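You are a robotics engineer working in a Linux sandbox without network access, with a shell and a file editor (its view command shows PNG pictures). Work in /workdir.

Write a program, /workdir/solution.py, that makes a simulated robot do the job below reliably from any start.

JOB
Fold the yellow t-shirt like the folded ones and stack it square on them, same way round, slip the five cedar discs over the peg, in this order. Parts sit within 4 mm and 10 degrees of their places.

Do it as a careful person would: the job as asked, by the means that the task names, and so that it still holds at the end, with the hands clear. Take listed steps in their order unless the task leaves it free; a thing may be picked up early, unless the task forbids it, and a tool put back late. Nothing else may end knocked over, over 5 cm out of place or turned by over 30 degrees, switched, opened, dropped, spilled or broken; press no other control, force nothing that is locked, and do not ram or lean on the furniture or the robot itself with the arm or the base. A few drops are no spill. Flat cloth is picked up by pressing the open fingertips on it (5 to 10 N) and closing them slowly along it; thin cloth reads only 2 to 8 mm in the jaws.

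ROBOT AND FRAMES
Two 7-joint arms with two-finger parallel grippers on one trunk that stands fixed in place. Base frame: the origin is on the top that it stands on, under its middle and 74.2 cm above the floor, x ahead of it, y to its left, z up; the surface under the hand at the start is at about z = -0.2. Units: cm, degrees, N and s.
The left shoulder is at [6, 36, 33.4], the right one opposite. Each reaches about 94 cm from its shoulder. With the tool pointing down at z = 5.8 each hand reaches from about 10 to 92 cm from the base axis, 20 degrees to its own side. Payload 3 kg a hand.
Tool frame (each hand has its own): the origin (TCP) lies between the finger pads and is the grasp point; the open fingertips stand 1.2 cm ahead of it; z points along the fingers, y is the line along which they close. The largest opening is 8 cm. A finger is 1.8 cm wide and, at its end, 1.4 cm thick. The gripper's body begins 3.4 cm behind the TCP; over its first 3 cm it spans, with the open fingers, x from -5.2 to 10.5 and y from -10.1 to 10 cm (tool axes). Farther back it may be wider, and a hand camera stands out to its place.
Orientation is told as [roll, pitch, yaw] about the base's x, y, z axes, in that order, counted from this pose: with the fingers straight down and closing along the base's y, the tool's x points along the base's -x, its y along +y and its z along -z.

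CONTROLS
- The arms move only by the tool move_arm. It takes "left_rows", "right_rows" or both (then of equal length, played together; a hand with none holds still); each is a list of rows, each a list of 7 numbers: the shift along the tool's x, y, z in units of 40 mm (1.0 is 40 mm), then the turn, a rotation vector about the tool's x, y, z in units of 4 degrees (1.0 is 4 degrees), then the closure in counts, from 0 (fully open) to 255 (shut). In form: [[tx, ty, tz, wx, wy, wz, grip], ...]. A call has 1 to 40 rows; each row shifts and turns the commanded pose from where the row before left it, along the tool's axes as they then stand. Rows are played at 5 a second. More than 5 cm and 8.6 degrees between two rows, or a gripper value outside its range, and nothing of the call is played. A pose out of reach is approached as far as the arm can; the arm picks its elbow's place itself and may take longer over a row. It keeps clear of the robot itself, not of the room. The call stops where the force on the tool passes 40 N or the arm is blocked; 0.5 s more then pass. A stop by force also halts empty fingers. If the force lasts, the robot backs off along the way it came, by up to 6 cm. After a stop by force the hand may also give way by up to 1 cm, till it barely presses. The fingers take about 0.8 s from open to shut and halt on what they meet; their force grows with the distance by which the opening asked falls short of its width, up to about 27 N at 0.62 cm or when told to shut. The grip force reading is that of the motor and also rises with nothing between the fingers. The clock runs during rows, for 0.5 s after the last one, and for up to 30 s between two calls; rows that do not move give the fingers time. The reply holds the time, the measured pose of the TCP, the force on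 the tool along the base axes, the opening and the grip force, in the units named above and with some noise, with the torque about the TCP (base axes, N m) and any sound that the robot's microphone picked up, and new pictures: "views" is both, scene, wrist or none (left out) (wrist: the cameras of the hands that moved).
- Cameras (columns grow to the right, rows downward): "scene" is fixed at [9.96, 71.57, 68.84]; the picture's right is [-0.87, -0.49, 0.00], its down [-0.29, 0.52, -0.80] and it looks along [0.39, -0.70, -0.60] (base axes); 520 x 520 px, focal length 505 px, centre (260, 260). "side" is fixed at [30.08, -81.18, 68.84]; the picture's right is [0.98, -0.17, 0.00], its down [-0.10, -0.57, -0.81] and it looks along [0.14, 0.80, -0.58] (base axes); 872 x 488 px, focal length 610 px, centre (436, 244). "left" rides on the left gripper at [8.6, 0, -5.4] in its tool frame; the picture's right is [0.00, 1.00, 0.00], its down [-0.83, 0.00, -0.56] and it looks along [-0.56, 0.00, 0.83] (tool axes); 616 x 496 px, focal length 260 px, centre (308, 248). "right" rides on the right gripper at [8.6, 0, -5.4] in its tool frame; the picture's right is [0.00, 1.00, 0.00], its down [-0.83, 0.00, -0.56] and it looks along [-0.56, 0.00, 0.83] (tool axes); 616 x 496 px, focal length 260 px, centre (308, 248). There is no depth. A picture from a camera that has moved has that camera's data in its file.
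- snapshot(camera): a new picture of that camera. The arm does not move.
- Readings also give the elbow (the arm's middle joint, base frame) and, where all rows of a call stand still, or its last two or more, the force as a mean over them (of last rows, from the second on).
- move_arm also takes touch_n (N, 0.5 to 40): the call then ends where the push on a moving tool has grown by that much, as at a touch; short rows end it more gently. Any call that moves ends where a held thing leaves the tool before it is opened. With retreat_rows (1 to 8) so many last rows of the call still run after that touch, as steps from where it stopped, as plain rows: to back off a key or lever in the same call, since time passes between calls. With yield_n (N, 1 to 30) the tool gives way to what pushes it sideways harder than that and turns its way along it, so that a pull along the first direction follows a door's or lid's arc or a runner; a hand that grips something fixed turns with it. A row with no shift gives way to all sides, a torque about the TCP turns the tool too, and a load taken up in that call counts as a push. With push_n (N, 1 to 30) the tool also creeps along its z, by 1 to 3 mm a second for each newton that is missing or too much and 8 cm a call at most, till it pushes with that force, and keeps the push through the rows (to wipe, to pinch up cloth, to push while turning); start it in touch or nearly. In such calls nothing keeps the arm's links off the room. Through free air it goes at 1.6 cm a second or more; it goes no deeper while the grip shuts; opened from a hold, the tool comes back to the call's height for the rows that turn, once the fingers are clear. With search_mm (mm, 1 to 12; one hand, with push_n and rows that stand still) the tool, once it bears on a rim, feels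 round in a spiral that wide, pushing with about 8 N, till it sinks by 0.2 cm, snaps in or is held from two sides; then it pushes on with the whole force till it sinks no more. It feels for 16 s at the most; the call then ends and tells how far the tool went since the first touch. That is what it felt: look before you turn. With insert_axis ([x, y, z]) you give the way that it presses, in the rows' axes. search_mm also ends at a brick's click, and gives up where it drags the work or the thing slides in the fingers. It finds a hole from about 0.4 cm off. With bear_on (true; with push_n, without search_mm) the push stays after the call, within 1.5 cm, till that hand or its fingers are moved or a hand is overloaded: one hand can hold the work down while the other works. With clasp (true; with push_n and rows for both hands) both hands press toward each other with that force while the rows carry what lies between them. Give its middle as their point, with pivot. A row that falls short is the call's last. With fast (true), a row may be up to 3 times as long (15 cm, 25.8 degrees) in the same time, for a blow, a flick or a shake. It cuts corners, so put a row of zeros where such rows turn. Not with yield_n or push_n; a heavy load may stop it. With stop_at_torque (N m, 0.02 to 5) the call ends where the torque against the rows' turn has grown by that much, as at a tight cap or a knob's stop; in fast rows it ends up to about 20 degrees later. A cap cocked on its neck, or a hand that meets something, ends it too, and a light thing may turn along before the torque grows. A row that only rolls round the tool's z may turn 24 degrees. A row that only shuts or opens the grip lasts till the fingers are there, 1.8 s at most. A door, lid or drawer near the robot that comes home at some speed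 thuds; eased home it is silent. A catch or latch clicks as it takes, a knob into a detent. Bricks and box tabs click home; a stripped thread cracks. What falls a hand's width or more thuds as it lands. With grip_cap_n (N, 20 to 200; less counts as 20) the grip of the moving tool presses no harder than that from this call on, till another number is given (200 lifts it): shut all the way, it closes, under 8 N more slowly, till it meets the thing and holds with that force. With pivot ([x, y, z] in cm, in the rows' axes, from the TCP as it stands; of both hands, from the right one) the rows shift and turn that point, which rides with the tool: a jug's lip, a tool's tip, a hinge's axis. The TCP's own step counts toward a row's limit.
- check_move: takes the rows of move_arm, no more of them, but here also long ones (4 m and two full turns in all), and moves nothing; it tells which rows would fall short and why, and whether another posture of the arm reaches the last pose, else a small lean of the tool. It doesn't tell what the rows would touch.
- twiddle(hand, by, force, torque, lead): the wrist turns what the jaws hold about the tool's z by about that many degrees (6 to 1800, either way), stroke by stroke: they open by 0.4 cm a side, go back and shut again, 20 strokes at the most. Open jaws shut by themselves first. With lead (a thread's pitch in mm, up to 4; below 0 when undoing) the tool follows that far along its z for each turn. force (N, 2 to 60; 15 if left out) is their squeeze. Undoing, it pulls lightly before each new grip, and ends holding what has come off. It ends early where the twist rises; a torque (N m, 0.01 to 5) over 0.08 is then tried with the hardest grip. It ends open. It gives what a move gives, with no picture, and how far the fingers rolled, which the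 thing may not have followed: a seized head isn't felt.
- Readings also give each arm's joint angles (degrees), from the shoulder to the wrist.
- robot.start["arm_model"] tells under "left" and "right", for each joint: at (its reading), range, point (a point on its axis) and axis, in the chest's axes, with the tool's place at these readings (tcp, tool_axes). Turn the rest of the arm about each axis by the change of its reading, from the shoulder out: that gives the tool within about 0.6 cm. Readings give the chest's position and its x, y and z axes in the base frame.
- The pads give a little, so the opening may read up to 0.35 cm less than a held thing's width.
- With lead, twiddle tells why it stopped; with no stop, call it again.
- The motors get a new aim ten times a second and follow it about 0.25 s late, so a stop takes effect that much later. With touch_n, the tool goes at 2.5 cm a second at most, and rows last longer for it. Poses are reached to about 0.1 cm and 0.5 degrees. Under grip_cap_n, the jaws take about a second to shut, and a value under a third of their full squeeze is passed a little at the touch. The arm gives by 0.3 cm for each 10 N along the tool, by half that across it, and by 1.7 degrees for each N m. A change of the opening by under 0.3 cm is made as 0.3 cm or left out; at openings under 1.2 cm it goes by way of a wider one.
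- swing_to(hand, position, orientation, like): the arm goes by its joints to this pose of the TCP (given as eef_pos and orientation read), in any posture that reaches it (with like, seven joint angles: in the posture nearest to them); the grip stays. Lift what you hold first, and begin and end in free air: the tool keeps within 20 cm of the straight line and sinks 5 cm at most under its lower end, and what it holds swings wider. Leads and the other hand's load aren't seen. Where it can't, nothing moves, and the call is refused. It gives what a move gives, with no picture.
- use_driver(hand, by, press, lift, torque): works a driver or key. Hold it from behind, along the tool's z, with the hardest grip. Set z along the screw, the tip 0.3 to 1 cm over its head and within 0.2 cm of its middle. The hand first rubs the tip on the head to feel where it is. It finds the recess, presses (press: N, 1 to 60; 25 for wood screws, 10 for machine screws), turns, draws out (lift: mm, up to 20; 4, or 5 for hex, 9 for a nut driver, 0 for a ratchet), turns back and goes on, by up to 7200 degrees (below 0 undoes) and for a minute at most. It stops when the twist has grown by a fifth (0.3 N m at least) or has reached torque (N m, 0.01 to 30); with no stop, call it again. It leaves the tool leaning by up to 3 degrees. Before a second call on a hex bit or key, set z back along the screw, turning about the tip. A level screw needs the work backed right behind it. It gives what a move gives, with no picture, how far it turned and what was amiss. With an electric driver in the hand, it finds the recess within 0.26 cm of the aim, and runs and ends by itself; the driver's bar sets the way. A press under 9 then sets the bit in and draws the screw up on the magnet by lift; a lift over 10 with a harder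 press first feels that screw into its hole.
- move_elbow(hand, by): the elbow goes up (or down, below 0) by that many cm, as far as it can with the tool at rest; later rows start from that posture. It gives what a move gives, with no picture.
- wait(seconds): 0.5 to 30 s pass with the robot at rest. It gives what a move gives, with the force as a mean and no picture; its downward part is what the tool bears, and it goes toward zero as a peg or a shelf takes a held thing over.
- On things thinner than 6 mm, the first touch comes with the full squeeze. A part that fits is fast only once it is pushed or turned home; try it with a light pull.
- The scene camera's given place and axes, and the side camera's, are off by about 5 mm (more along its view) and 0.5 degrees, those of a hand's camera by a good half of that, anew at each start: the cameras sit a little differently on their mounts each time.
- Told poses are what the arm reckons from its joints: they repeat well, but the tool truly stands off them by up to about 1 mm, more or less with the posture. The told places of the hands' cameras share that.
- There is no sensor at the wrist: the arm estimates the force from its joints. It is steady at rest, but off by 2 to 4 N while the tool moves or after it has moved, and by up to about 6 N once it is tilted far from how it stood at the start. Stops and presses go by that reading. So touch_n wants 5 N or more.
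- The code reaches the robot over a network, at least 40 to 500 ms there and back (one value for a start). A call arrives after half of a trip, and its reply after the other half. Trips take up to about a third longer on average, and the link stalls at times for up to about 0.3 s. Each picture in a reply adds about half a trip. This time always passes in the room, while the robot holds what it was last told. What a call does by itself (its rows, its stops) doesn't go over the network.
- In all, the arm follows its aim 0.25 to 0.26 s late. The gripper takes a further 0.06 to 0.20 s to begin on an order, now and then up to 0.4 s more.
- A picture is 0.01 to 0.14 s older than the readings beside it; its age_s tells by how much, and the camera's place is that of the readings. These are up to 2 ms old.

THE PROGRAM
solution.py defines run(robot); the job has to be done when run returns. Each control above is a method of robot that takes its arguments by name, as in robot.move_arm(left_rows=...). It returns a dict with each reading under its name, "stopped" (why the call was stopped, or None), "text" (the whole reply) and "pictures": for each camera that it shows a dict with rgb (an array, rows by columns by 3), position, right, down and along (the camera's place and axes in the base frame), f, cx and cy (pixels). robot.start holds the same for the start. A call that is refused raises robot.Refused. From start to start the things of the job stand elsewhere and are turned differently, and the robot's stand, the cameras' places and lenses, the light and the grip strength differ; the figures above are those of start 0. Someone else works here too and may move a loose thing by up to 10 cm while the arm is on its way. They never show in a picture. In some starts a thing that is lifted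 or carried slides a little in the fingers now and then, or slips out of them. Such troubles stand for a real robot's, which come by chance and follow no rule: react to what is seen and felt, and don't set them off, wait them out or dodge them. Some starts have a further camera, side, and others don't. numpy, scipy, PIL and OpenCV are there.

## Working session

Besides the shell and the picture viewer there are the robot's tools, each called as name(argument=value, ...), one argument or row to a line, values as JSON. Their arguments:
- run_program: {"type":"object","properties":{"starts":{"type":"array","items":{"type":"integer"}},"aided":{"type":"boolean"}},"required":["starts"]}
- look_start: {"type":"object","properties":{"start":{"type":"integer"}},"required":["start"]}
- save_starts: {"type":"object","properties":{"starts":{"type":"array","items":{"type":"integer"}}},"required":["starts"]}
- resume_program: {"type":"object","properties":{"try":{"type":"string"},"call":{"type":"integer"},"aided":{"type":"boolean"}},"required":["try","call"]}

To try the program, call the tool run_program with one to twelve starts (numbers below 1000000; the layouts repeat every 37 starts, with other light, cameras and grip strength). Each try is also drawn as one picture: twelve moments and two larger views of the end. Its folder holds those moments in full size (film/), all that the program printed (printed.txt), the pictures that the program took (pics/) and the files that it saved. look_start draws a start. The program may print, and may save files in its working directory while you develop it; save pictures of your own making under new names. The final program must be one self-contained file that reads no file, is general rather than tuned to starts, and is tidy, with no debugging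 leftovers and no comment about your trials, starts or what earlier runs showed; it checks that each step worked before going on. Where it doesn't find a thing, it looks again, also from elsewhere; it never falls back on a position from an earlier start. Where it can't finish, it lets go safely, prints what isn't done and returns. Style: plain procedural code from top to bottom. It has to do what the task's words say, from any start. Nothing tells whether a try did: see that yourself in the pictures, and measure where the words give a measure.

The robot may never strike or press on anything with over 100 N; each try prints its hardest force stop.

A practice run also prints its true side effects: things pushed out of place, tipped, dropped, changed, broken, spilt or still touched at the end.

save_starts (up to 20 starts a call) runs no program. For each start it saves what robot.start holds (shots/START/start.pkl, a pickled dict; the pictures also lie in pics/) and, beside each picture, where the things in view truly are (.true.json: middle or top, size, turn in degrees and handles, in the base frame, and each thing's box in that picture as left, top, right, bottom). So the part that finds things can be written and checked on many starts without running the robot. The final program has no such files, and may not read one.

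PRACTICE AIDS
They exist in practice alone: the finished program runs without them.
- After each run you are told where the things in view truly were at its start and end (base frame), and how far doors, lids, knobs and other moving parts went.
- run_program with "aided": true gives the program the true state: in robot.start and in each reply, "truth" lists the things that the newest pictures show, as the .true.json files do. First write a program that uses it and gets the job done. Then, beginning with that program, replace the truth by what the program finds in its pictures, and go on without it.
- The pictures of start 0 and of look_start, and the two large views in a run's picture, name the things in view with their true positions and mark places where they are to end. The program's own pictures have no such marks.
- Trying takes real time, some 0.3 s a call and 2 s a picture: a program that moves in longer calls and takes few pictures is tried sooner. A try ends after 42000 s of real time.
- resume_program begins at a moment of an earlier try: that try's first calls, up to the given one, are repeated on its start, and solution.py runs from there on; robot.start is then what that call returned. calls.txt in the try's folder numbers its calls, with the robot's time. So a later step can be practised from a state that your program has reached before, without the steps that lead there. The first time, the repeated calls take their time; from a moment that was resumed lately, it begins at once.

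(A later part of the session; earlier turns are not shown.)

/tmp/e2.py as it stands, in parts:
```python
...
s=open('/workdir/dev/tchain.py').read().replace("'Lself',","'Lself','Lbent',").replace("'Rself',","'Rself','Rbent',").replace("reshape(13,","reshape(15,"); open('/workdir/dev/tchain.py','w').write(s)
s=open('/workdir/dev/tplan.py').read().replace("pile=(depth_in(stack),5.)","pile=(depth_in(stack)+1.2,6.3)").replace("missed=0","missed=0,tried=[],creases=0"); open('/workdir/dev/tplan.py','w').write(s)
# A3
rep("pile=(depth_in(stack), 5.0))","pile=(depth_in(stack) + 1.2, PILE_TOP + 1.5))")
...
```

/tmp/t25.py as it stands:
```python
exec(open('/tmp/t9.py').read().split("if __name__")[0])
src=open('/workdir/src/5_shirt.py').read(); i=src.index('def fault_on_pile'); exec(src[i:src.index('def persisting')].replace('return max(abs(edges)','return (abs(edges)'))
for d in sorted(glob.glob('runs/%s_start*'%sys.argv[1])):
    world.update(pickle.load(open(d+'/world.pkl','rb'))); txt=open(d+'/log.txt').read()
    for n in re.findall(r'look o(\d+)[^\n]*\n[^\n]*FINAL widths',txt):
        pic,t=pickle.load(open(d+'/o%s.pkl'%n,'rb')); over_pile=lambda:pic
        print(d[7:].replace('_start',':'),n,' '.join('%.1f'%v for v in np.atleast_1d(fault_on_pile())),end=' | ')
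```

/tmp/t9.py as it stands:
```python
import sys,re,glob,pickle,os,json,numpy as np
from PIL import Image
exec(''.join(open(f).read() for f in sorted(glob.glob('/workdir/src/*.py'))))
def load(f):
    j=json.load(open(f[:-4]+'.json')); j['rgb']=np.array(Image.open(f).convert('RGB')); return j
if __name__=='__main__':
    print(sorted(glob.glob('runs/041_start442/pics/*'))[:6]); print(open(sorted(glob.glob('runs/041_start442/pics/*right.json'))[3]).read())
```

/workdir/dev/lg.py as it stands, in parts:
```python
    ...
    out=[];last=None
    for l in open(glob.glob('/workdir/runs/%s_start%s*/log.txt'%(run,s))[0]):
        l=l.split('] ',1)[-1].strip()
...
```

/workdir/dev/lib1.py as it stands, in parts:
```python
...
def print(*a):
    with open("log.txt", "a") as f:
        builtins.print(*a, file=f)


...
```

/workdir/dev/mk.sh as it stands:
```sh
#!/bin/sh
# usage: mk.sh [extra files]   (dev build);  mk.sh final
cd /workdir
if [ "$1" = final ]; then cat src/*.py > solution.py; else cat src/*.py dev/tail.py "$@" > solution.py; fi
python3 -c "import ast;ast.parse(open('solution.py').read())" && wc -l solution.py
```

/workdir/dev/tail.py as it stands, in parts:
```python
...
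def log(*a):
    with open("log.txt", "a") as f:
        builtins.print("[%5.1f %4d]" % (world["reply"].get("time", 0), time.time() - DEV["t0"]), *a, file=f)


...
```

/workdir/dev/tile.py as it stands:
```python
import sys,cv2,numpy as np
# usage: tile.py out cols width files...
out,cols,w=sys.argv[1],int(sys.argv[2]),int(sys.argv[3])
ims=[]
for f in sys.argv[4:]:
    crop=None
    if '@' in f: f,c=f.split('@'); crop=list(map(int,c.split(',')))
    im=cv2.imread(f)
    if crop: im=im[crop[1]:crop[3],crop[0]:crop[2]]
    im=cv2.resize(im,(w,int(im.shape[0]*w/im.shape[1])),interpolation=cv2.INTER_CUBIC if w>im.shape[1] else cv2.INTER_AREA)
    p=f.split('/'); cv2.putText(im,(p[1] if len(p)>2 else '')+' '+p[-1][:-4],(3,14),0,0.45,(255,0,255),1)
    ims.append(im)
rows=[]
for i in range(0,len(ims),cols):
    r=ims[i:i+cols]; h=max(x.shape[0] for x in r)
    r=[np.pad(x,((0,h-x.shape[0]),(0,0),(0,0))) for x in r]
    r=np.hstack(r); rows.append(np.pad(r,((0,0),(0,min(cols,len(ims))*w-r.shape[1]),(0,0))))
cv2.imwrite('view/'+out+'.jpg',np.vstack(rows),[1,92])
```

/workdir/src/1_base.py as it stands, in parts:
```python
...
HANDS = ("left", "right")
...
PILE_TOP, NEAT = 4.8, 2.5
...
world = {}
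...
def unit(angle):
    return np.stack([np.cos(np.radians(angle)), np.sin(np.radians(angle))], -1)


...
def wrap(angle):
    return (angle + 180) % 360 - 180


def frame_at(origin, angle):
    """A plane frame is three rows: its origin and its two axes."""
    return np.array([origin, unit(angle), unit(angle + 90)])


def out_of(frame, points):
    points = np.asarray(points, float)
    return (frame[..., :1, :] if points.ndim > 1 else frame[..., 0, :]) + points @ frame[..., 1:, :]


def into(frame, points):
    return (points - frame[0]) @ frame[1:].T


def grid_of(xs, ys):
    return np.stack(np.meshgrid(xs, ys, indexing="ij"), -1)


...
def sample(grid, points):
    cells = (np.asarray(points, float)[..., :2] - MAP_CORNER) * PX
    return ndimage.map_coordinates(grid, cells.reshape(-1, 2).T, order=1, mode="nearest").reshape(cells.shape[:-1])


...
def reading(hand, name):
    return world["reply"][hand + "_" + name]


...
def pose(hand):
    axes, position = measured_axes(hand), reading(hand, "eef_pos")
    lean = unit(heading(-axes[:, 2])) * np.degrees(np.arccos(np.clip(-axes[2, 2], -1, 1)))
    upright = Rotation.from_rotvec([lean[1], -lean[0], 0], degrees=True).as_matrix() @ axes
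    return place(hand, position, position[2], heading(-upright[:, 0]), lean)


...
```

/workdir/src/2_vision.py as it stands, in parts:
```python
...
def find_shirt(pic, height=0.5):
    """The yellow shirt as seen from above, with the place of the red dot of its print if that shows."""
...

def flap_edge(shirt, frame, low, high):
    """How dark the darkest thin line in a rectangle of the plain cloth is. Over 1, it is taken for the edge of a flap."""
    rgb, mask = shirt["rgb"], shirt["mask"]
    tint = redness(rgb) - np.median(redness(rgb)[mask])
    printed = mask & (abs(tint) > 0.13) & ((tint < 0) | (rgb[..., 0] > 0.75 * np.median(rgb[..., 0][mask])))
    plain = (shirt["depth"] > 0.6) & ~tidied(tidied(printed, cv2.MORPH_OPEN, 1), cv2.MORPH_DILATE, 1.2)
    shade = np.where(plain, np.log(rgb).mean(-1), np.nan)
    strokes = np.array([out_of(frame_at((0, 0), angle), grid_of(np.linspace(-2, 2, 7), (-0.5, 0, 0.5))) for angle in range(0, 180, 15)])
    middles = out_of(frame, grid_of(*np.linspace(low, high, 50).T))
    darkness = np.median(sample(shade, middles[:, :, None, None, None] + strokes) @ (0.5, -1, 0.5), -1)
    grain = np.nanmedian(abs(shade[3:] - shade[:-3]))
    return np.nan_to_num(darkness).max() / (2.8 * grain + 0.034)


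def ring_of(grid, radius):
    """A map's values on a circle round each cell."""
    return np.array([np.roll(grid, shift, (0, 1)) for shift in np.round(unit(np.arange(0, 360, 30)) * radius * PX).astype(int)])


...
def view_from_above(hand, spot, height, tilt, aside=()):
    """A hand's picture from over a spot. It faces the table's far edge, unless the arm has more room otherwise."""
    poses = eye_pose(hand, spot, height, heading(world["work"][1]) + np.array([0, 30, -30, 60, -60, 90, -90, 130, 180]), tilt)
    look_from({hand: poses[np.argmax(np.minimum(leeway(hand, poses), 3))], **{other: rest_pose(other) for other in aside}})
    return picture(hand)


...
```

View /workdir/view/a472.jpg

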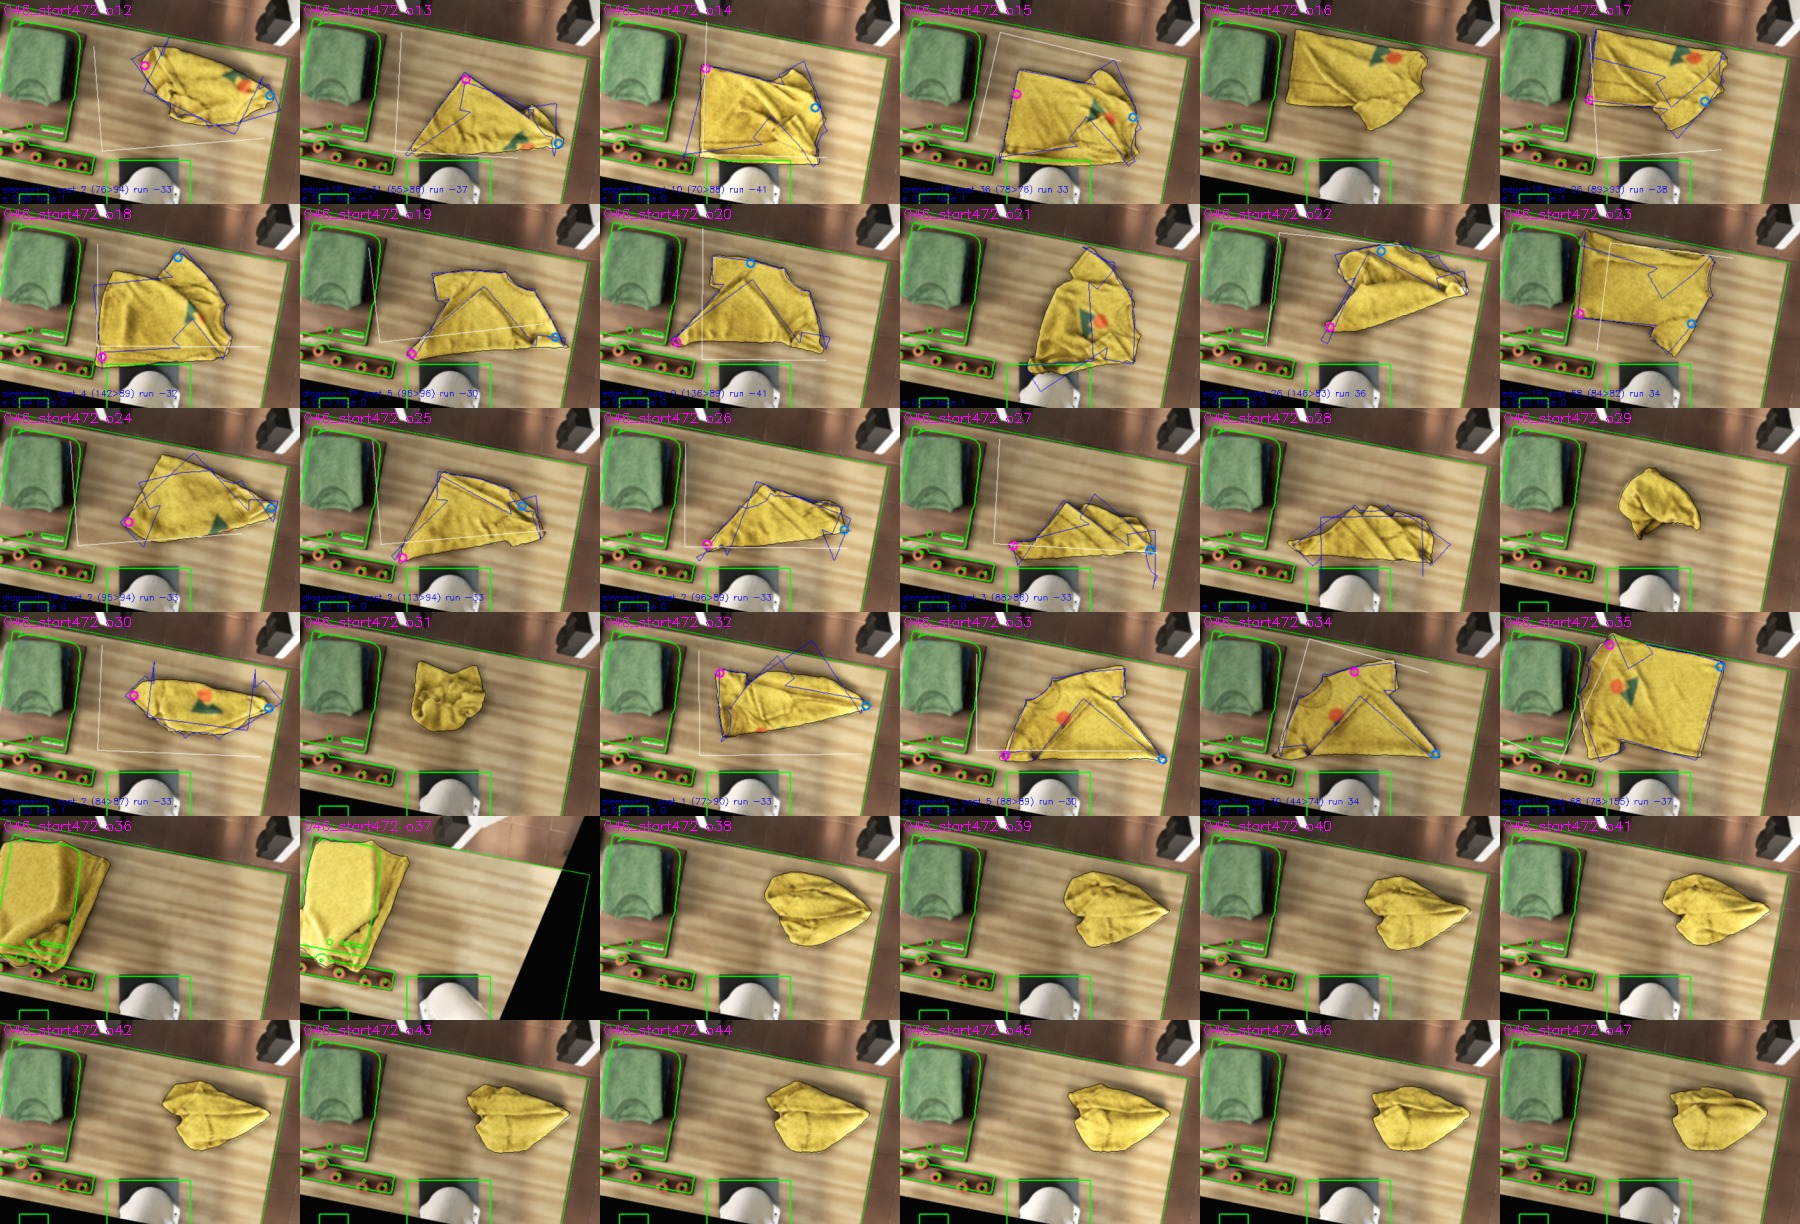

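```bash
cd /workdir; python3 /tmp/t25.py '04[56]' | tr '|' '\n' | paste - - ; cat > /tmp/t35.py <<'EOF'
import sys; sys.path.insert(0,'/tmp')
from t9 import *
res={}
for r in sorted(glob.glob('runs/04*_start*')):
    txt=open(r+'/log.txt').read()
    fit={int(a):float(b) for a,b in re.findall(r'look o(\d+)[^\n]*\n[^\n]*fit ([\d.]+)',txt)}
    ms={int(f[-6:-4]):pickle.load(open(f,'rb')) for f in glob.glob(r+'/m??.pkl')}
    for n,m in ms.items():
        if 'hold' not in m or n-1 not in ms or 'hold' not in ms[n-1]: continue
        p=ms[n-1]['lay']; s=m['start']
        a=[p[:2]+k*p[3]/2*unit(p[2]) for k in (1,-1)]; b=[s[:2]+k*s[3]/2*unit(s[2]) for k in (1,-1)]
        same=abs(wrap(p[2]-s[2]))<12 and abs((s[:2]-p[:2])@unit(p[2]+90))<5
        key=(m['hold'][0],'tips' if fit.get(n,9)>=0.75 else 'fit',bool(same))
        res.setdefault(key,[]).append(fit.get(n+1,9))
for k,v in sorted(res.items()): print(k,len(v),'good next: %.2f'%np.mean(np.array(v)<0.6))
EOF
python3 /tmp/t35.py; for r in 041 042 045 046; do for d in runs/${r}_start*; do echo -n "$(grep -c 'look o' $d/log.txt) "; done; echo; done
```

```text
5:457 13 1.3 0.5 1.2 0.3 1.0 2.0 0.8 	 5:458 25 1.2 0.7 1.0 0.2 0.7 0.6 1.3 
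 5:459 09 0.9 0.5 1.8 0.0 1.2 1.6 1.1 	 5:460 13 1.1 0.5 1.9 0.0 0.2 0.0 0.9 
 5:461 13 0.5 0.3 0.9 0.0 1.3 0.2 0.8 	 5:463 09 0.9 1.0 1.8 0.1 0.7 0.4 0.7 
 5:464 09 0.9 0.3 0.8 0.1 0.3 0.8 1.1 	 5:465 09 0.9 1.1 1.0 0.2 0.6 0.0 1.1 
 5:466 09 1.2 1.0 0.7 0.1 2.4 1.0 1.2 	 5:467 12 1.5 0.5 2.3 0.2 0.3 0.2 1.1 
 5:468 32 1.7 0.6 1.1 0.3 0.7 0.8 1.6 	 6:462 10 1.8 1.0 0.7 0.5 0.1 0.2 0.9 
 6:469 13 0.8 1.1 1.4 0.3 2.6 0.2 1.7 	 6:469 21 1.1 0.6 2.0 0.7 1.1 1.0 1.0 
 6:470 10 0.9 1.1 0.5 0.0 0.3 0.4 1.5 	 6:471 16 0.8 0.8 1.5 0.2 0.7 1.8 0.8 
 6:472 09 0.7 1.3 0.6 0.0 0.3 0.6 2.3 	 6:473 36 0.5 0.5 0.9 0.0 1.3 1.6 0.8 
 6:474 09 0.6 0.6 1.2 0.0 1.5 2.0 1.2 	 6:475 09 0.9 1.1 1.0 0.7 0.3 1.2 1.1 
 6:476 20 1.0 1.5 0.5 0.1 1.0 0.2 1.0 	 6:477 10 1.1 0.5 2.2 0.0 0.3 0.4 1.0 
 6:477 23 0.6 0.5 1.3 0.0 1.2 0.6 0.8 	 6:478 09 0.5 0.5 0.8 0.2 0.5 0.4 1.0 
 6:479 17 0.2 0.2 1.5 0.0 1.2 1.6 0.7 	 
('crease', 'fit', False) 80 good next: 0.11
('crease', 'fit', True) 16 good next: 0.00
('diagonal', 'fit', False) 72 good next: 0.75
('diagonal', 'fit', True) 7 good next: 0.71
('edge', 'fit', False) 120 good next: 0.82
('edge', 'fit', True) 4 good next: 0.75
('edge', 'tips', False) 1 good next: 1.00
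('sleeves', 'fit', False) 14 good next: 0.64
('sleeves', 'fit', True) 4 good next: 1.00
('sleeves', 'tips', False) 18 good next: 0.56
('sleeves', 'tips', True) 14 good next: 0.43
28 9 35 29 9 11 28 9 11 11 21 9 
10 9 8 8 8 15 11 20 20 9 9 9 
13 25 9 13 13 27 9 9 9 9 12 32 
10 21 10 16 47 36 9 9 20 23 9 17 
```

```bash
cd /workdir; python3 /tmp/t25.py '04[012]' | tr '|' '\n' | awk '{print $1,$NF}' | sort -k2 -n | tail -8 | tr '\n' ';'; cat > /tmp/t36.py <<'EOF'
import sys; sys.path.insert(0,'/tmp')
from t9 import *
import t9
src=open('/workdir/src/2_vision.py').read(); i=src.index('def flap_edge'); exec(src[i:src.index('def ring_of')].replace('def flap_edge','def flap2').replace('return np.nan_to_num(darkness).max() / (2.8 * grain + 0.034)','d=np.nan_to_num(darkness); i=np.unravel_index(d.argmax(),d.shape); return d.max(),grain,middles[i[:2]],i[2]*15'),t9.__dict__)
ims=[]
for x in sys.argv[1:]:
    r,s,n=x.split(':'); d='runs/%s_start%s'%(r,s)
    world.update(pickle.load(open(d+'/world.pkl','rb')))
    sh=find_shirt(pickle.load(open(d+'/o%s.pkl'%n,'rb'))[0],PILE_TOP+1.5); f=world['pile']['frame']; dot=into(f,sh['dot'])
    v,g,m,a=t9.flap2(sh,f,dot+(-4,-6.5),dot+(8,6.5)); print(x,round(v,3),round(g,4),round(v/(2.8*g+.034),2))
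    pts=out_of(f,grid_of(np.arange(14,-14,-.0625),np.arange(12,-12,-.0625)))
    im=np.dstack([sample(sh['rgb'][...,c],pts) for c in (2,1,0)]).clip(0,255).astype(np.uint8).copy()
    c=((np.array([14,12])-into(f,m))*16).astype(int); cv2.circle(im,(int(c[1]),int(c[0])),36,(255,0,0),1); ims.append(im)
cv2.imwrite('view/flap.jpg',np.hstack(ims))
EOF
echo; grep -B1 "FINAL widths" runs/042_start452/log.txt | cut -c1-40; python3 /tmp/t36.py 046:472:09 046:469:13 045:468:32 042:452:20
```

```text
0:409 1.5;2:453 1.5;2:454 1.7;2:452 1.8;2:453 1.8;1:444 1.9;1:442 2.2;2:452 5.3;
[460.2 2769] look o11 area 377 whole Non
[460.2 2769] FINAL widths [16.4, 17.3, 1
--
[804.7 4037] look o20 area 384 whole Non
[804.7 4037] FINAL widths [17.0, 18.0, 1
046:472:09 0.161 0.0379 1.15
046:469:13 0.114 0.0352 0.86
045:468:32 0.089 0.0267 0.81
042:452:20 0.411 0.0432 2.65
```

View /workdir/view/flap.jpg

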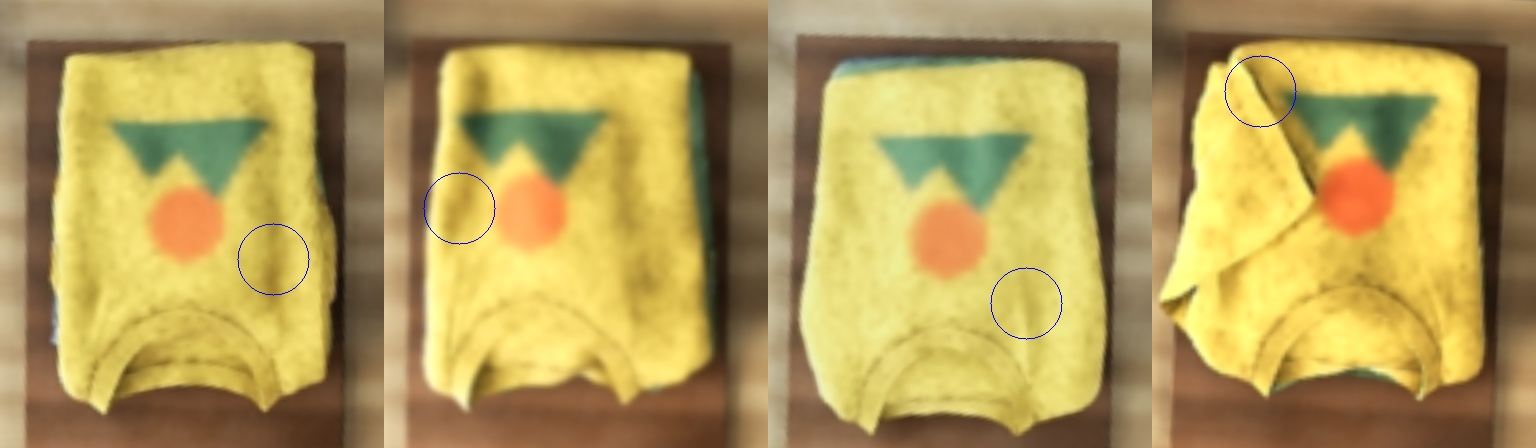

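```bash
cd /workdir; P=runs/046_start473; python3 dev/tile.py a473 6 300 $(for i in $(seq -w 03 35); do echo $P/o$i.png; done); python3 dev/lg.py 046 471 476 479 | cut -c1-150
```

```text
== 471 
o03 e1.30/0 sleeves+1L c0 (111>109) r-33 
o04 e0.26/0 diagonal-1R c14 (80>101) r-33 Ltip0.9@14 {stopped in row 11 (left hand): the force on the to} 
o05 e0.24/1 sleeves+1R c26 (64>85) r33 Rreach1.2@2 Rbent0.2@2 
o06 e0.44/0 diagonal+1R c12 (112>103) r-33 Ltip0.9@14 
o07 e0.39/0 edge+1R c2 (146>115) r-41 
o08 e0.41/1 crease-1R c35 (108>77) r34 Rlim1.1@10 
o09 fold c1 (80>80) r-14 
o10 STRIP False [16.6, 44.6] widths [15.3, 15.9, 16.5, 16.1, 15.5] dot [-2.9, 12.1] stack_on_pile None 
o11 e0.92/1 sleeves+1L c0 (64>109) r-33 
o12 e0.30/-1 edge-1R c1 (129>93) r41 
o13 e0.33/1 crease+1R c30 (96>74) r-33 Rlim1.0@14 
o14 fold c0 (76>76) r14 
o15 STRIP True [16.0, 44.9] widths [15.9, 15.8, 15.7, 15.3, 15.3] dot [0.2, 10.1] fold c23 (166>86) r20 arms0.2@4 REF {stopped in row 6 (left hand): t
o16 FINAL fault 1.8 at [0.2, 0.8] 3.5 size [22.8, 18.4] fill 0.86 None None REF {stopped in row 10 (right hand): the force on the t} {heard: thud', 's
== 476 
o03 e1.42/0 sleeves+1L c8 (86>104) r-33 Ltip1.0@14 
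o04 CUT 
o05 e0.32/0 diagonal-1R c5 (69>74) r31 {stopped in row 8 (right hand): the held thing left} 
o06 CUT 
o08 e1.23/-1 sleeves+1L c10 (77>109) r-32 Ltip0.9@14 
o09 CUT 
o10 e0.42/1 diagonal+1L c11 (109>111) r-29 Ltip1.0@2 
o11 CUT 
o12 e0.40/1 sleeves+1L c1 (143>103) r-32 
o13 e0.57/0 diagonal+1L c4 (130>113) r-32 
o14 CUT 
o15 e0.21/0 edge-1L c4 (72>96) r-40 
o16 e0.36/0 edge-1L c3 (94>98) r-42 
o17 e0.31/1 crease+1L c19 (102>155) r32 Lhand1.3@14 arms1.1@9 Rtip0.9@14 
o18 fold c0 (156>156) r-14 REF {l:the other arm} 
o19 STRIP True [17.3, 44.7] widths [16.6, 16.7, 16.7, 16.3, 16.4] dot [1.5, 10.6] fold c0 (66>89) r20 
o20 FINAL fault 1.1 at [-0.3, -0.1] -3.0 size [22.0, 17.5] fill 0.90 None None
== 479 
o03 e1.41/1 sleeves+1L c1 (119>120) r-33 
o04 CUT 
o05 e0.19/0 diagonal-1R c3 (88>76) r29 
o06 e1.07/0 sleeves+1L c1 (105>119) r-33 
o07 CUT 
o08 e0.32/0 diagonal-1R c3 (85>76) r29 
o09 e0.88/1 sleeves+1L c1 (113>120) r-33 
o10 CUT 
o11 e0.33/1 diagonal-1L c3 (149>123) r-33 {stopped in row 6 (left hand): the force on the too} 
o12 CUT 
o13 e0.21/-1 edge-1L c1 (79>112) r-41 
o14 e0.39/1 crease+1L c7 (106>108) r36 
o15 fold c2 (107>107) r-15 
o16 STRIP True [17.7, 44.1] widths [17.5, 17.5, 17.6, 16.8, 17.3] dot [0.6, 10.0] fold c1 (18>104) r21 
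o17 FINAL fault 1.6 at [-0.2, 0.2] 0.0 size [22.6, 19.3] fill 0.89 None None grip_centred False [7.94, 6.47] {the right tool went since the first touc
```

View /workdir/view/a473.jpg

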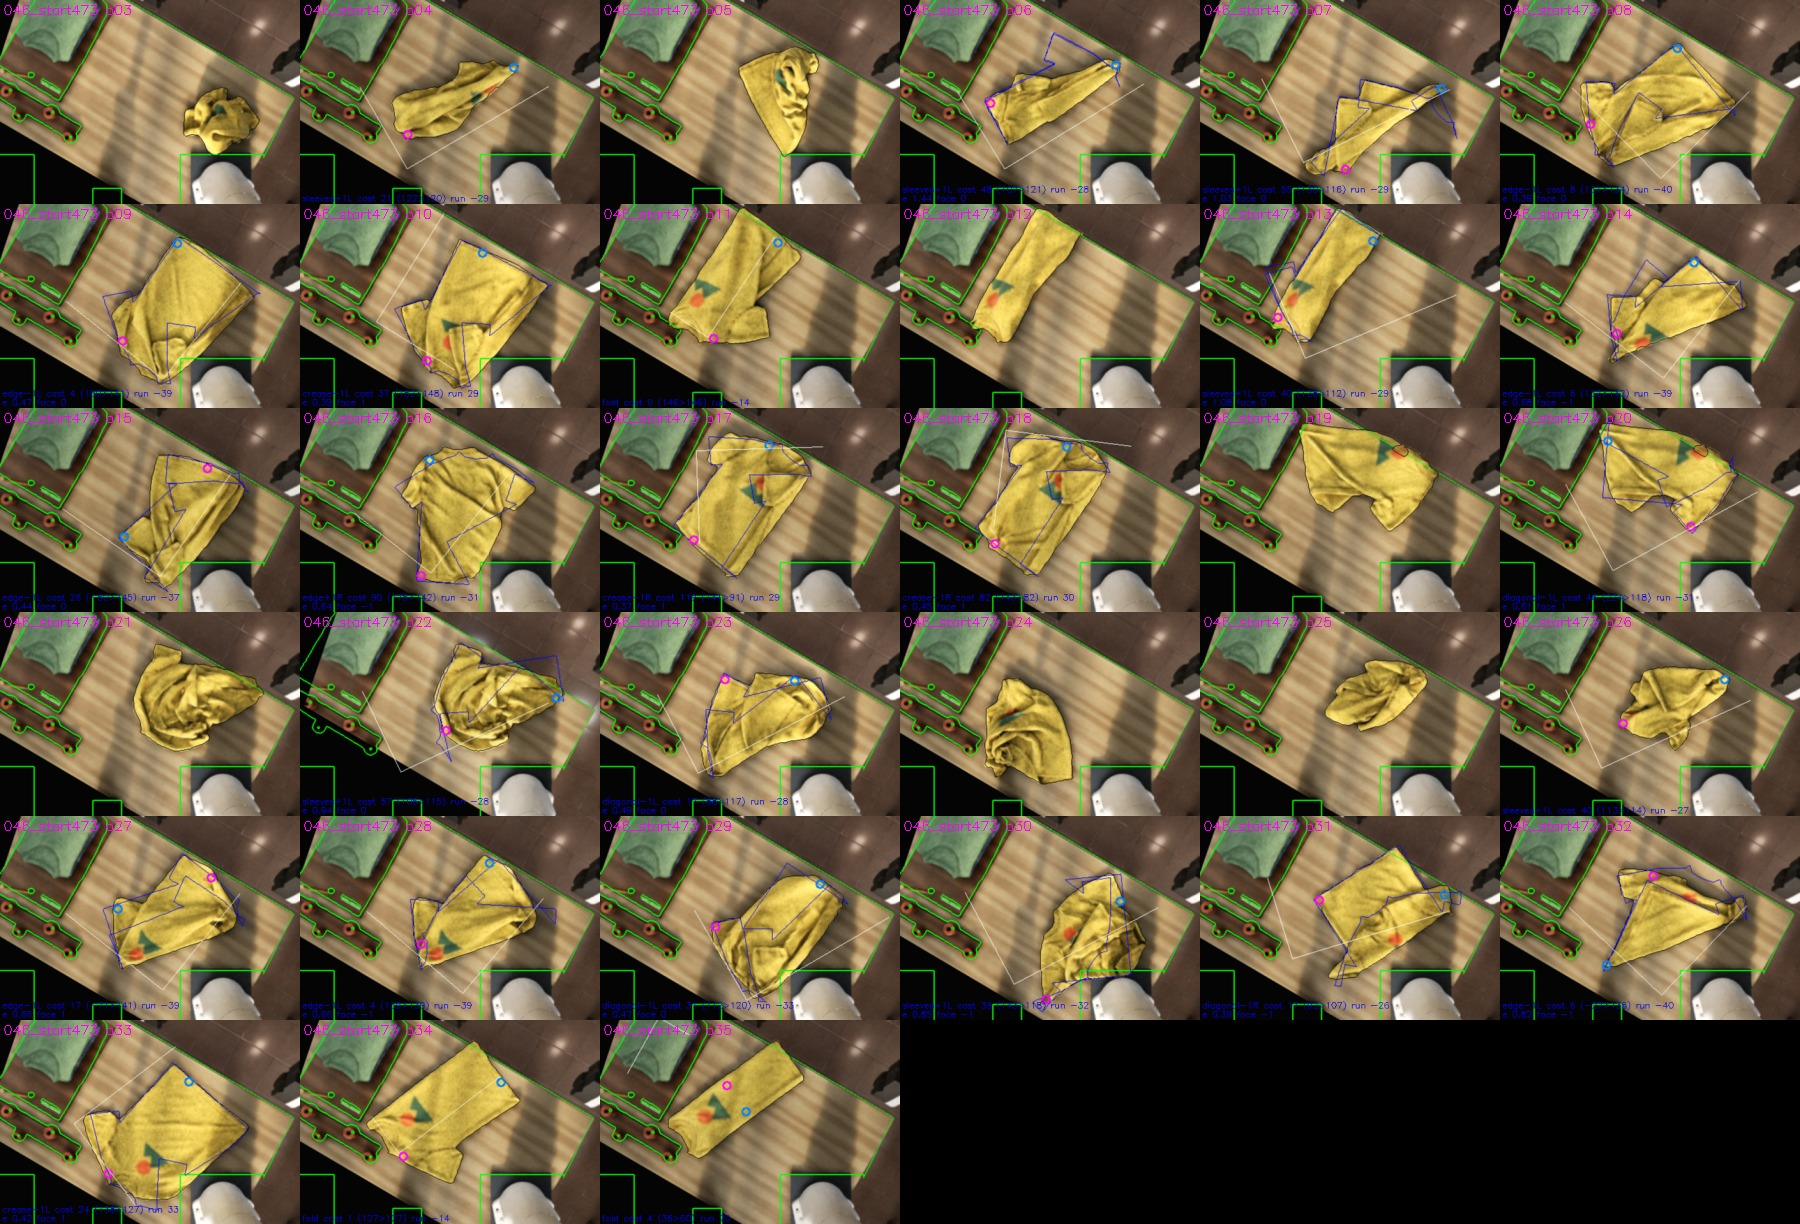

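```bash
cd /workdir; for n in 04 20 23 29; do m=$(printf %02d $((10#$n+1))); sed -n "/look o$n/,/look o$m/p" runs/046_start473/log.txt | grep -v "look o\|closed" | cut -c14-260; echo; done; python3 - <<'EOF'
import glob,re,collections
c=collections.Counter(); tot=0
for r in sorted(glob.glob('runs/04[1256]_start*')):
    for seg in re.split(r'look o',open(r+'/log.txt').read()):
        if 'MOVE' in seg and 'pinch True' in seg:
            tot+=1
            if 'give_up_hold' in seg:
                after=seg[seg.index('pinch True'):]
                k='left the tool' if 'left the tool' in after else 'force' if 'force on the' in after else 'short' if 'short' in after else 'other'
                c[k+(' after stretch' if 'stretched' in after else '')]+=1
                if k in('other','short','force'): print(r[5:],seg[:2],k,end='; ')
print(tot,c)
EOF
```

```text
 MOVE sleeves+1L cost 21 (122>120) run -29  [24, 5, 15, 15, 3, -7, -53, -43, -17, 15, 16, 15, 1, -2, -18, -11]
   pinch True [('left', 0.23, 36.5, 1.7, 5.7), ('right', 0.31, 37.5, 1.4, 7.4)]
   stretched to 49.0 of 51.5 [[2.8, -2.2, -1.0], [-1.9, 1.7, 0.1]]

   fit 0.61 face 1
 MOVE diagonal-1L cost 46 (224>118) run -31 Lpole1.2@14 Rlim1.2@14 Rhand0.7@2 arms1.1@0 [-49, -22, -26, -19, 15, -16, 10, -5, 21, -13, 19, 18, 5, -5, 15, 2]
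   pinch True [('left', 0.23, 37.0, 1.6, 7.4), ('right', 0.27, 30.4, 1.6, 6.6)]
   stretched to 48.1 of 52.2 [[1.7, -5.1, -0.3], [-3.2, 3.7, 0.1]]

    fit 0.49 face 0
  MOVE diagonal-1L cost 17 (88>117) run -28  [7, 15, 21, 12, 2, -4, -48, -23, -2, 16, 15, 17, 0, -3, -13, -5]
    pinch True [('left', 0.39, 29.9, 1.5, 7.3), ('right', 0.23, 36.8, 1.5, 19.0)]
    stretched to 44.7 of 51.7 [[12.9, -22.9, -0.5], [-13.6, 22.5, 0.2]]

    fit 0.47 face 0
  MOVE diagonal-1L cost 31 (112>120) run -33 Lpole1.1@14 Rtip0.9@14 [5, 11, 18, -17, -1, -7, -28, -14, 18, 20, 14, 20, -1, -2, -2, -5]
    remark: ['stopped in row 6 (right hand): the force on the tool passed its limit at 56 N (the readings are from after the stop)'] [0.78, 0.66] [[43, 29, 18, 146, 29, -4, -66], [-26, 23, 22, 152, 34, 18, -148]]
    pinch True [('left', 0.35, 24.8, 1.6, 0.0), ('right', 0.2, 31.2, 1.6, 5.6)]
    stretched to 49.5 of 52.3 [[2.5, -4.4, -1.6], [-2.7, 2.6, 0.2]]

041_start421 14 short; 042_start453 13 short; 046_start471 04 force; 046_start472 22 force; 046_start472 23 short; 469 Counter({'left the tool': 3, 'left the tool after stretch': 3, 'short': 2, 'force after stretch': 2, 'short after stretch': 1})
```

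```bash
cd /workdir; sed -n "/look o04/,/look o05/p" runs/046_start473/log.txt | cut -c1-60; awk '$2>125 && $2<215' runs/046_start473/calls.txt | tr '\n' ';'; cat dev/r11.py | head -30
```

```text
[118.9  447] look o04 area 502 whole None
[118.9  520]  MOVE sleeves+1L cost 21 (122>120) run -29  [24
[163.1  632]    closed [0.23, 0.31]
[163.1  632]    pinch True [('left', 0.23, 36.5, 1.7, 5.7), 
[170.5  734]    stretched to 49.0 of 51.5 [[2.8, -2.2, -1.0]
[187.4  907] look o05 area 522 whole None
47 153.5 s swing_to;48 156.1 s swing_to;49 157.5 s move_arm;50 159.8 s move_arm;51 163.1 s move_arm;52 166.0 s move_arm;53 170.5 s move_arm;54 173.3 s move_arm;55 175.4 s move_arm;56 176.7 s move_arm;57 177.8 s move_arm;58 181.0 s swing_to;59 186.3 s swing_to;60 187.4 s move_arm;61 187.5 s snapshot;62 190.4 s swing_to;63 191.8 s move_arm;64 193.7 s move_arm;65 196.5 s move_arm;66 200.0 s move_arm;67 203.9 s move_arm;68 209.5 s move_arm;69 210.5 s move_arm;70 212.2 s move_arm;

CASES = [('0:413:08 cross was 3R', [40.06, -42.8, 41.18, -4.5, 24.13, -1.9], {'left': [34.5, -35.63, 16.63, -8.95, -19.76, 3.11], 'right': [50.36, -38.12, 16.63, 171.05, 19.76, -3.11]}, [-26.1, 21.8]), ('0:416:17 cross was 3R', [37.63, -44.98, 41.25, -6.0, 24.07, -2.53], {'left': [32.01, -37.76, 16.7, -15.42, -19.28, 5.32], 'right': [47.36, -42.0, 16.7, 164.58, 19.28, -5.32]}, [-18.7, 15.8]), ('0:421:09 cross was 3R', [56.68, -11.6, 41.35, 31.0, 20.74, 12.46], {'left': [48.74, 4.92, 16.8, -114.21, -3.67, -8.16], 'right': [42.31, -9.38, 16.8, 65.79, -8.2, -18.24]}, [-25.8, 44.9]), ('0:431:15 cross was 4R FAIL', [43.71, -51.25, 41.59, -15.0, 23.38, -6.26], {'left': [29.95, -38.17, 17.04, -16.43, -19.18, 5.66], 'right': [45.37, -42.72, 17.04, 163.57, 19.18, -5.66]}, [-12.9, 8.7]), ('0:431:21 cross was 4R FAIL',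 [43.71, -51.25, 41.59, -15.0, 23.38, -6.26], {'left': [28.08, -38.34, 17.04, -11.61, -19.59, 4.02], 'right': [43.86, -41.58, 17.04, 168.39, 19.59, -4.02]}, [-14.8, -7.5]), ('0:431:23 was 3R', [43.71, -51.25, 41.59, -15.0, 23.38, -6.26], {'left': [31.8, -36.4, 17.04, -96.23, 1.69, 15.44], 'right': [36.8, -69.6, 17.04, 86.0, -1.08, -15.46]}, [-2.9, 20.5]), ('0:431:25 was 3R FAIL', [43.71, -51.25, 41.59, -15.0, 23.38, -6.26], {'left': [8.2, -9.6, 17.04, -2.7, -2.59, 0.12], 'right': [37.8, -26.6, 17.04, 189.13, 11.22, 1.8]}, [8.9, 25.3]), ('0:431:27 was 3R FAIL', [43.71, -51.25, 41.59, -15.0, 23.38, -6.26], {'left': [8.2, -9.6, 17.04, -3.33, -1.83, 0.11], 'right': [38.8, -24.4, 17.04, 133.07, 11.89, -12.72]}, [18.8, 11.7]), ('0:435:09 cross was 3R', [38.65, -45.17, 41.18, -11.5, 23.71, -4.82], {'left': [35.66, -35.73, 16.63, -11.56, -19.59, 4.01], 'right': [51.21, -38.91, 16.63, 168.44, 19.59, -4.01]}, [-25.0, 29.6]), ('1:14:17 cross was 3R FAIL', [32.02, -48.76, 41.11, -14.5, 23.43, -6.06], {'left': [30.88, -39.61, 16.56, -18.45, -18.97, 6.33], 'right': [46.25, -44.73, 16.56, 161.55, 18.97, -6.33]}, [-6.3, -1.7]), ('1:24:08 cross was 3R FAIL', [43.52, -51.53, 41.35, -15.5, 23.32, -6.47], {'left': [32.26, -37.32, 16.8, -13.21, -19.47, 4.57], 'right': [48.03, -41.03, 16.8, 166.79, 19.47, -4.57]}, [-14.8, -3.9]), ('1:431:03 was 4R', [43.74, -51.27, 41.57, -15.0, 23.38, -6.26], {'left': [34.0, -38.4, 17.02, -93.93, 1.03, 14.98], 'right': [39.2, -78.4, 17.02, 91.57, 0.41, -15.08]}, [6.5, 6.3]), ('1:431:08 cross was 3R', [43.74, -51.27, 41.57, -15.0, 23.38, -6.26], {'left': [33.87, -37.56, 17.02, -14.79, -19.34, 5.11], 'right': [49.53, -41.7, 17.02, 165.21, 19.34, -5.11]}, [-13.4, 14.5]), ('2:448:04 was 3R', [45.44, -29.24, 41.37, -13.0, 23.58, -5.44], {'left': [50.6, -27.8, 16.82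, -229.72, -0.58, 0.68], 'right': [20.4, -7.8, 16.82, -3.18, 15.53, -0.86]}, [33.7, -37.9]), ('2:450:07 cross was 7R FAIL', [40.52, -42.54, 41.16, -4.0, 24.14, -1.69], {'left': [36.87, -35.03, 16.61, -11.16, -19.62, 3.87], 'right': [52.77, -38.16, 16.61, 168.84, 19.62, -3.87]}, [-21.4, 28.3]), ('2:451:08 was 3R', [51.41, -43.07, 41.36, -3.0, 24.17, -1.27], {'left': [28.07, -27.75, 16.81, -19.57, -10.19, 3.62], 'right': [63.44, -40.32, 16.81, 160.43, 14.3, -5.08]}, [0.5, -2.4]), ('2:453:08 cross was 3R', [37.83, -44.99, 40.95, -6.0, 24.07, -2.53], {'left': [35.34, -37.65, 16.4, -15.77, -19.25, 5.44], 'right': [50.93, -42.05, 16.4, 164.23, 19.25, -5.44]}, [-18.7, 14.7]), ('2:454:08 cross was 3R', [43.08, -37.07, 41.02, -3.0, 24.17, -1.27], {'left': [38.13, -35.71, 16.47, -11.81, -19.58, 4.09], 'right': [53.99, -39.02, 16.47, 168.19, 19.58, -4.09]}, [-20.8, 31.5])]


def run(robot):
    world.update(robot=robot, reply=robot.start, gap=dict.fromkeys(HANDS, 8), table_z=-0.5, obstacles={}, tried=[])
    for name, view, above, swung in CASES[START % 2::2]:
        look_from({"right": np.array(view), "left": rest_pose("left")})
        log("CASE", name)
        above = {h: np.array(q) for h, q in above.items()}
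        bring(above, swung)
        log("RESULT", r1([length(pose(h) - q) for h, q in above.items()]))
```

```bash
cd /workdir; cat > dev/r12.py <<'EOF'


def run(robot):
    world.update(pickle.load(open("/workdir/runs/046_start473/world.pkl", "rb")) if 0 else {}, robot=robot, reply=robot.start, gap=dict.fromkeys(HANDS, 2.8), table_z=-0.9, obstacles={}, tried=[])
    world["work"] = frame_at(WORK[:2], WORK[2])
    plain = robot.swing_to
    def shot(tag):
        print(tag, [(np.round(pose(h)).tolist(), reading(h, "finger_gap"), np.round(reading(h, "joint angles")).tolist()) for h in HANDS])
        for c in ("scene", "right", "left"):
            robot.snapshot(camera=c)
    shot("start")
    after("swing_straight")(lambda out, h, q, j: shot("swung " + h))
    view_from_above("right", world["work"][0], 50, 10, ["left"])
    shot("end")
EOF
python3 - <<'EOF'
import pickle,numpy as np
w=pickle.load(open('/workdir/runs/046_start473/world.pkl','rb'))['work']
open('/workdir/dev/r12.py','a').write('\nWORK = %r\n'%[float(w[0,0]),float(w[0,1]),float(np.degrees(np.arctan2(w[1,1],w[1,0])))])
EOF
dev/mk.sh dev/r12.py
```

```text
1867 solution.py
```

resume_program(
  try="046_start473",
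  call=57,
)

```text
start 473: the program ran to its end; ended at 187 s after 16 calls; force stops 0; side effects: gw tee is still touched; picture: runs/047_start473/film.png
truly, at the start (base frame, cm): yellow t-shirt middle [26.1, -35.5, 2.1], its own corners (two of the hem, then the upper outer ends) [[22.8, -34.6, -0.1], [24.5, -36.6, -0.8], [25.8, -45.9, -0.9], [29.7, -25.8, -0.8]], the middle of its top edge [30.6, -36.7, -0.8], 21% lying open; cedar disc middle [21.2, 11.8, 0.6], turned -153.0 degrees; cedar disc middle [28.6, 17.3, 0.6], turned -179.0 degrees; cedar disc middle [27.6, 27.6, 0.3], turned -45.0 degrees; cedar disc middle [35.3, 30.2, 0.6], turned -71.0 degrees; cedar disc middle [37.7, 37.9, 0.5], turned 153.0 degrees; folded green t-shirt middle [55.9, 13.8, 3.0], turned 61.0 degrees; folded blue t-shirt middle [56.4, 14.5, 0.8], turned 58.0 degrees; washing board middle [52.6, 16.3, 3.8], turned 60.0 degrees; cedar board middle [29.6, 23.5, -0.6], turned 60.0 degrees; orange towel middle [75.6, 34.0, 1.5], its own corners [[80.0, 40.8, -0.5], [66.2, 37.3, 0.5], [80.9, 25.1, -0.7], [75.8, 40.9, 4.4]], 24% lying open
truly, at the end (base frame, cm): yellow t-shirt middle [38.1, -21.9, 16.8], its own corners (two of the hem, then the upper outer ends) [[48.3, -17.6, -0.5], [21.6, -19.9, -0.8], [40.9, -24.5, 10.5], [36.4, -27.6, 21.3]], the middle of its top edge [40.3, -23.3, 35.7], 19% lying open; cedar disc middle [21.2, 11.8, 0.6], turned -153.0 degrees; cedar disc middle [28.6, 17.3, 0.6], turned -179.0 degrees; cedar disc middle [27.6, 27.6, 0.3], turned -45.0 degrees; cedar disc middle [35.3, 30.2, 0.6], turned -71.0 degrees; cedar disc middle [37.7, 37.9, 0.5], turned 153.0 degrees
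start [([10.0, -3.0, 16.0, -156.0, 5.0, 1.0], 2.81, [58.0, -8.0, 26.0, 157.0, 18.0, 31.0, -87.0]), ([34.0, -43.0, 16.0, 92.0, -13.0, -23.0], 2.81, [-42.0, -28.0, 23.0, 174.0, 58.0, 44.0, -161.0])]
swung left [([40.0, 52.0, 34.0, -30.0, -0.0, 0.0], 2.81, [-24.0, -31.0, -1.0, 148.0, -1.0, 63.0, -55.0]), ([34.0, -43.0, 16.0, 92.0, -13.0, -23.0], 2.81, [-42.0, -28.0, 23.0, 174.0, 58.0, 44.0, -161.0])]
swung right [([40.0, 52.0, 34.0, -30.0, -0.0, -0.0], 2.81, [-24.0, -31.0, -1.0, 148.0, -1.0, 63.0, -54.0]), ([36.0, -24.0, 41.0, -30.0, 21.0, -12.0], 2.81, [9.0, -31.0, 1.0, 136.0, 16.0, 93.0, 39.0])]
end [([40.0, 52.0, 34.0, -30.0, -0.0, -0.0], 8.0, [-24.0, -31.0, -1.0, 148.0, -1.0, 63.0, -54.0]), ([36.0, -24.0, 41.0, -31.0, 21.0, -12.0], 7.96, [9.0, -31.0, 2.0, 136.0, 16.0, 93.0, 39.0])]
```

```bash
cd /workdir; ls runs/047_start473/pics/*.png | xargs -n1 basename | tr '\n' ' '; python3 dev/tile.py a47 3 560 $(ls runs/047_start473/pics/*.png | grep -v 000_ | sed -n '1,3p;7,12p')
```

```text
076_scene.png 077_right.png 078_left.png 080_scene.png 081_right.png 082_left.png 084_scene.png 085_right.png 086_left.png 088_right.png 089_scene.png 090_right.png 091_left.png 
```

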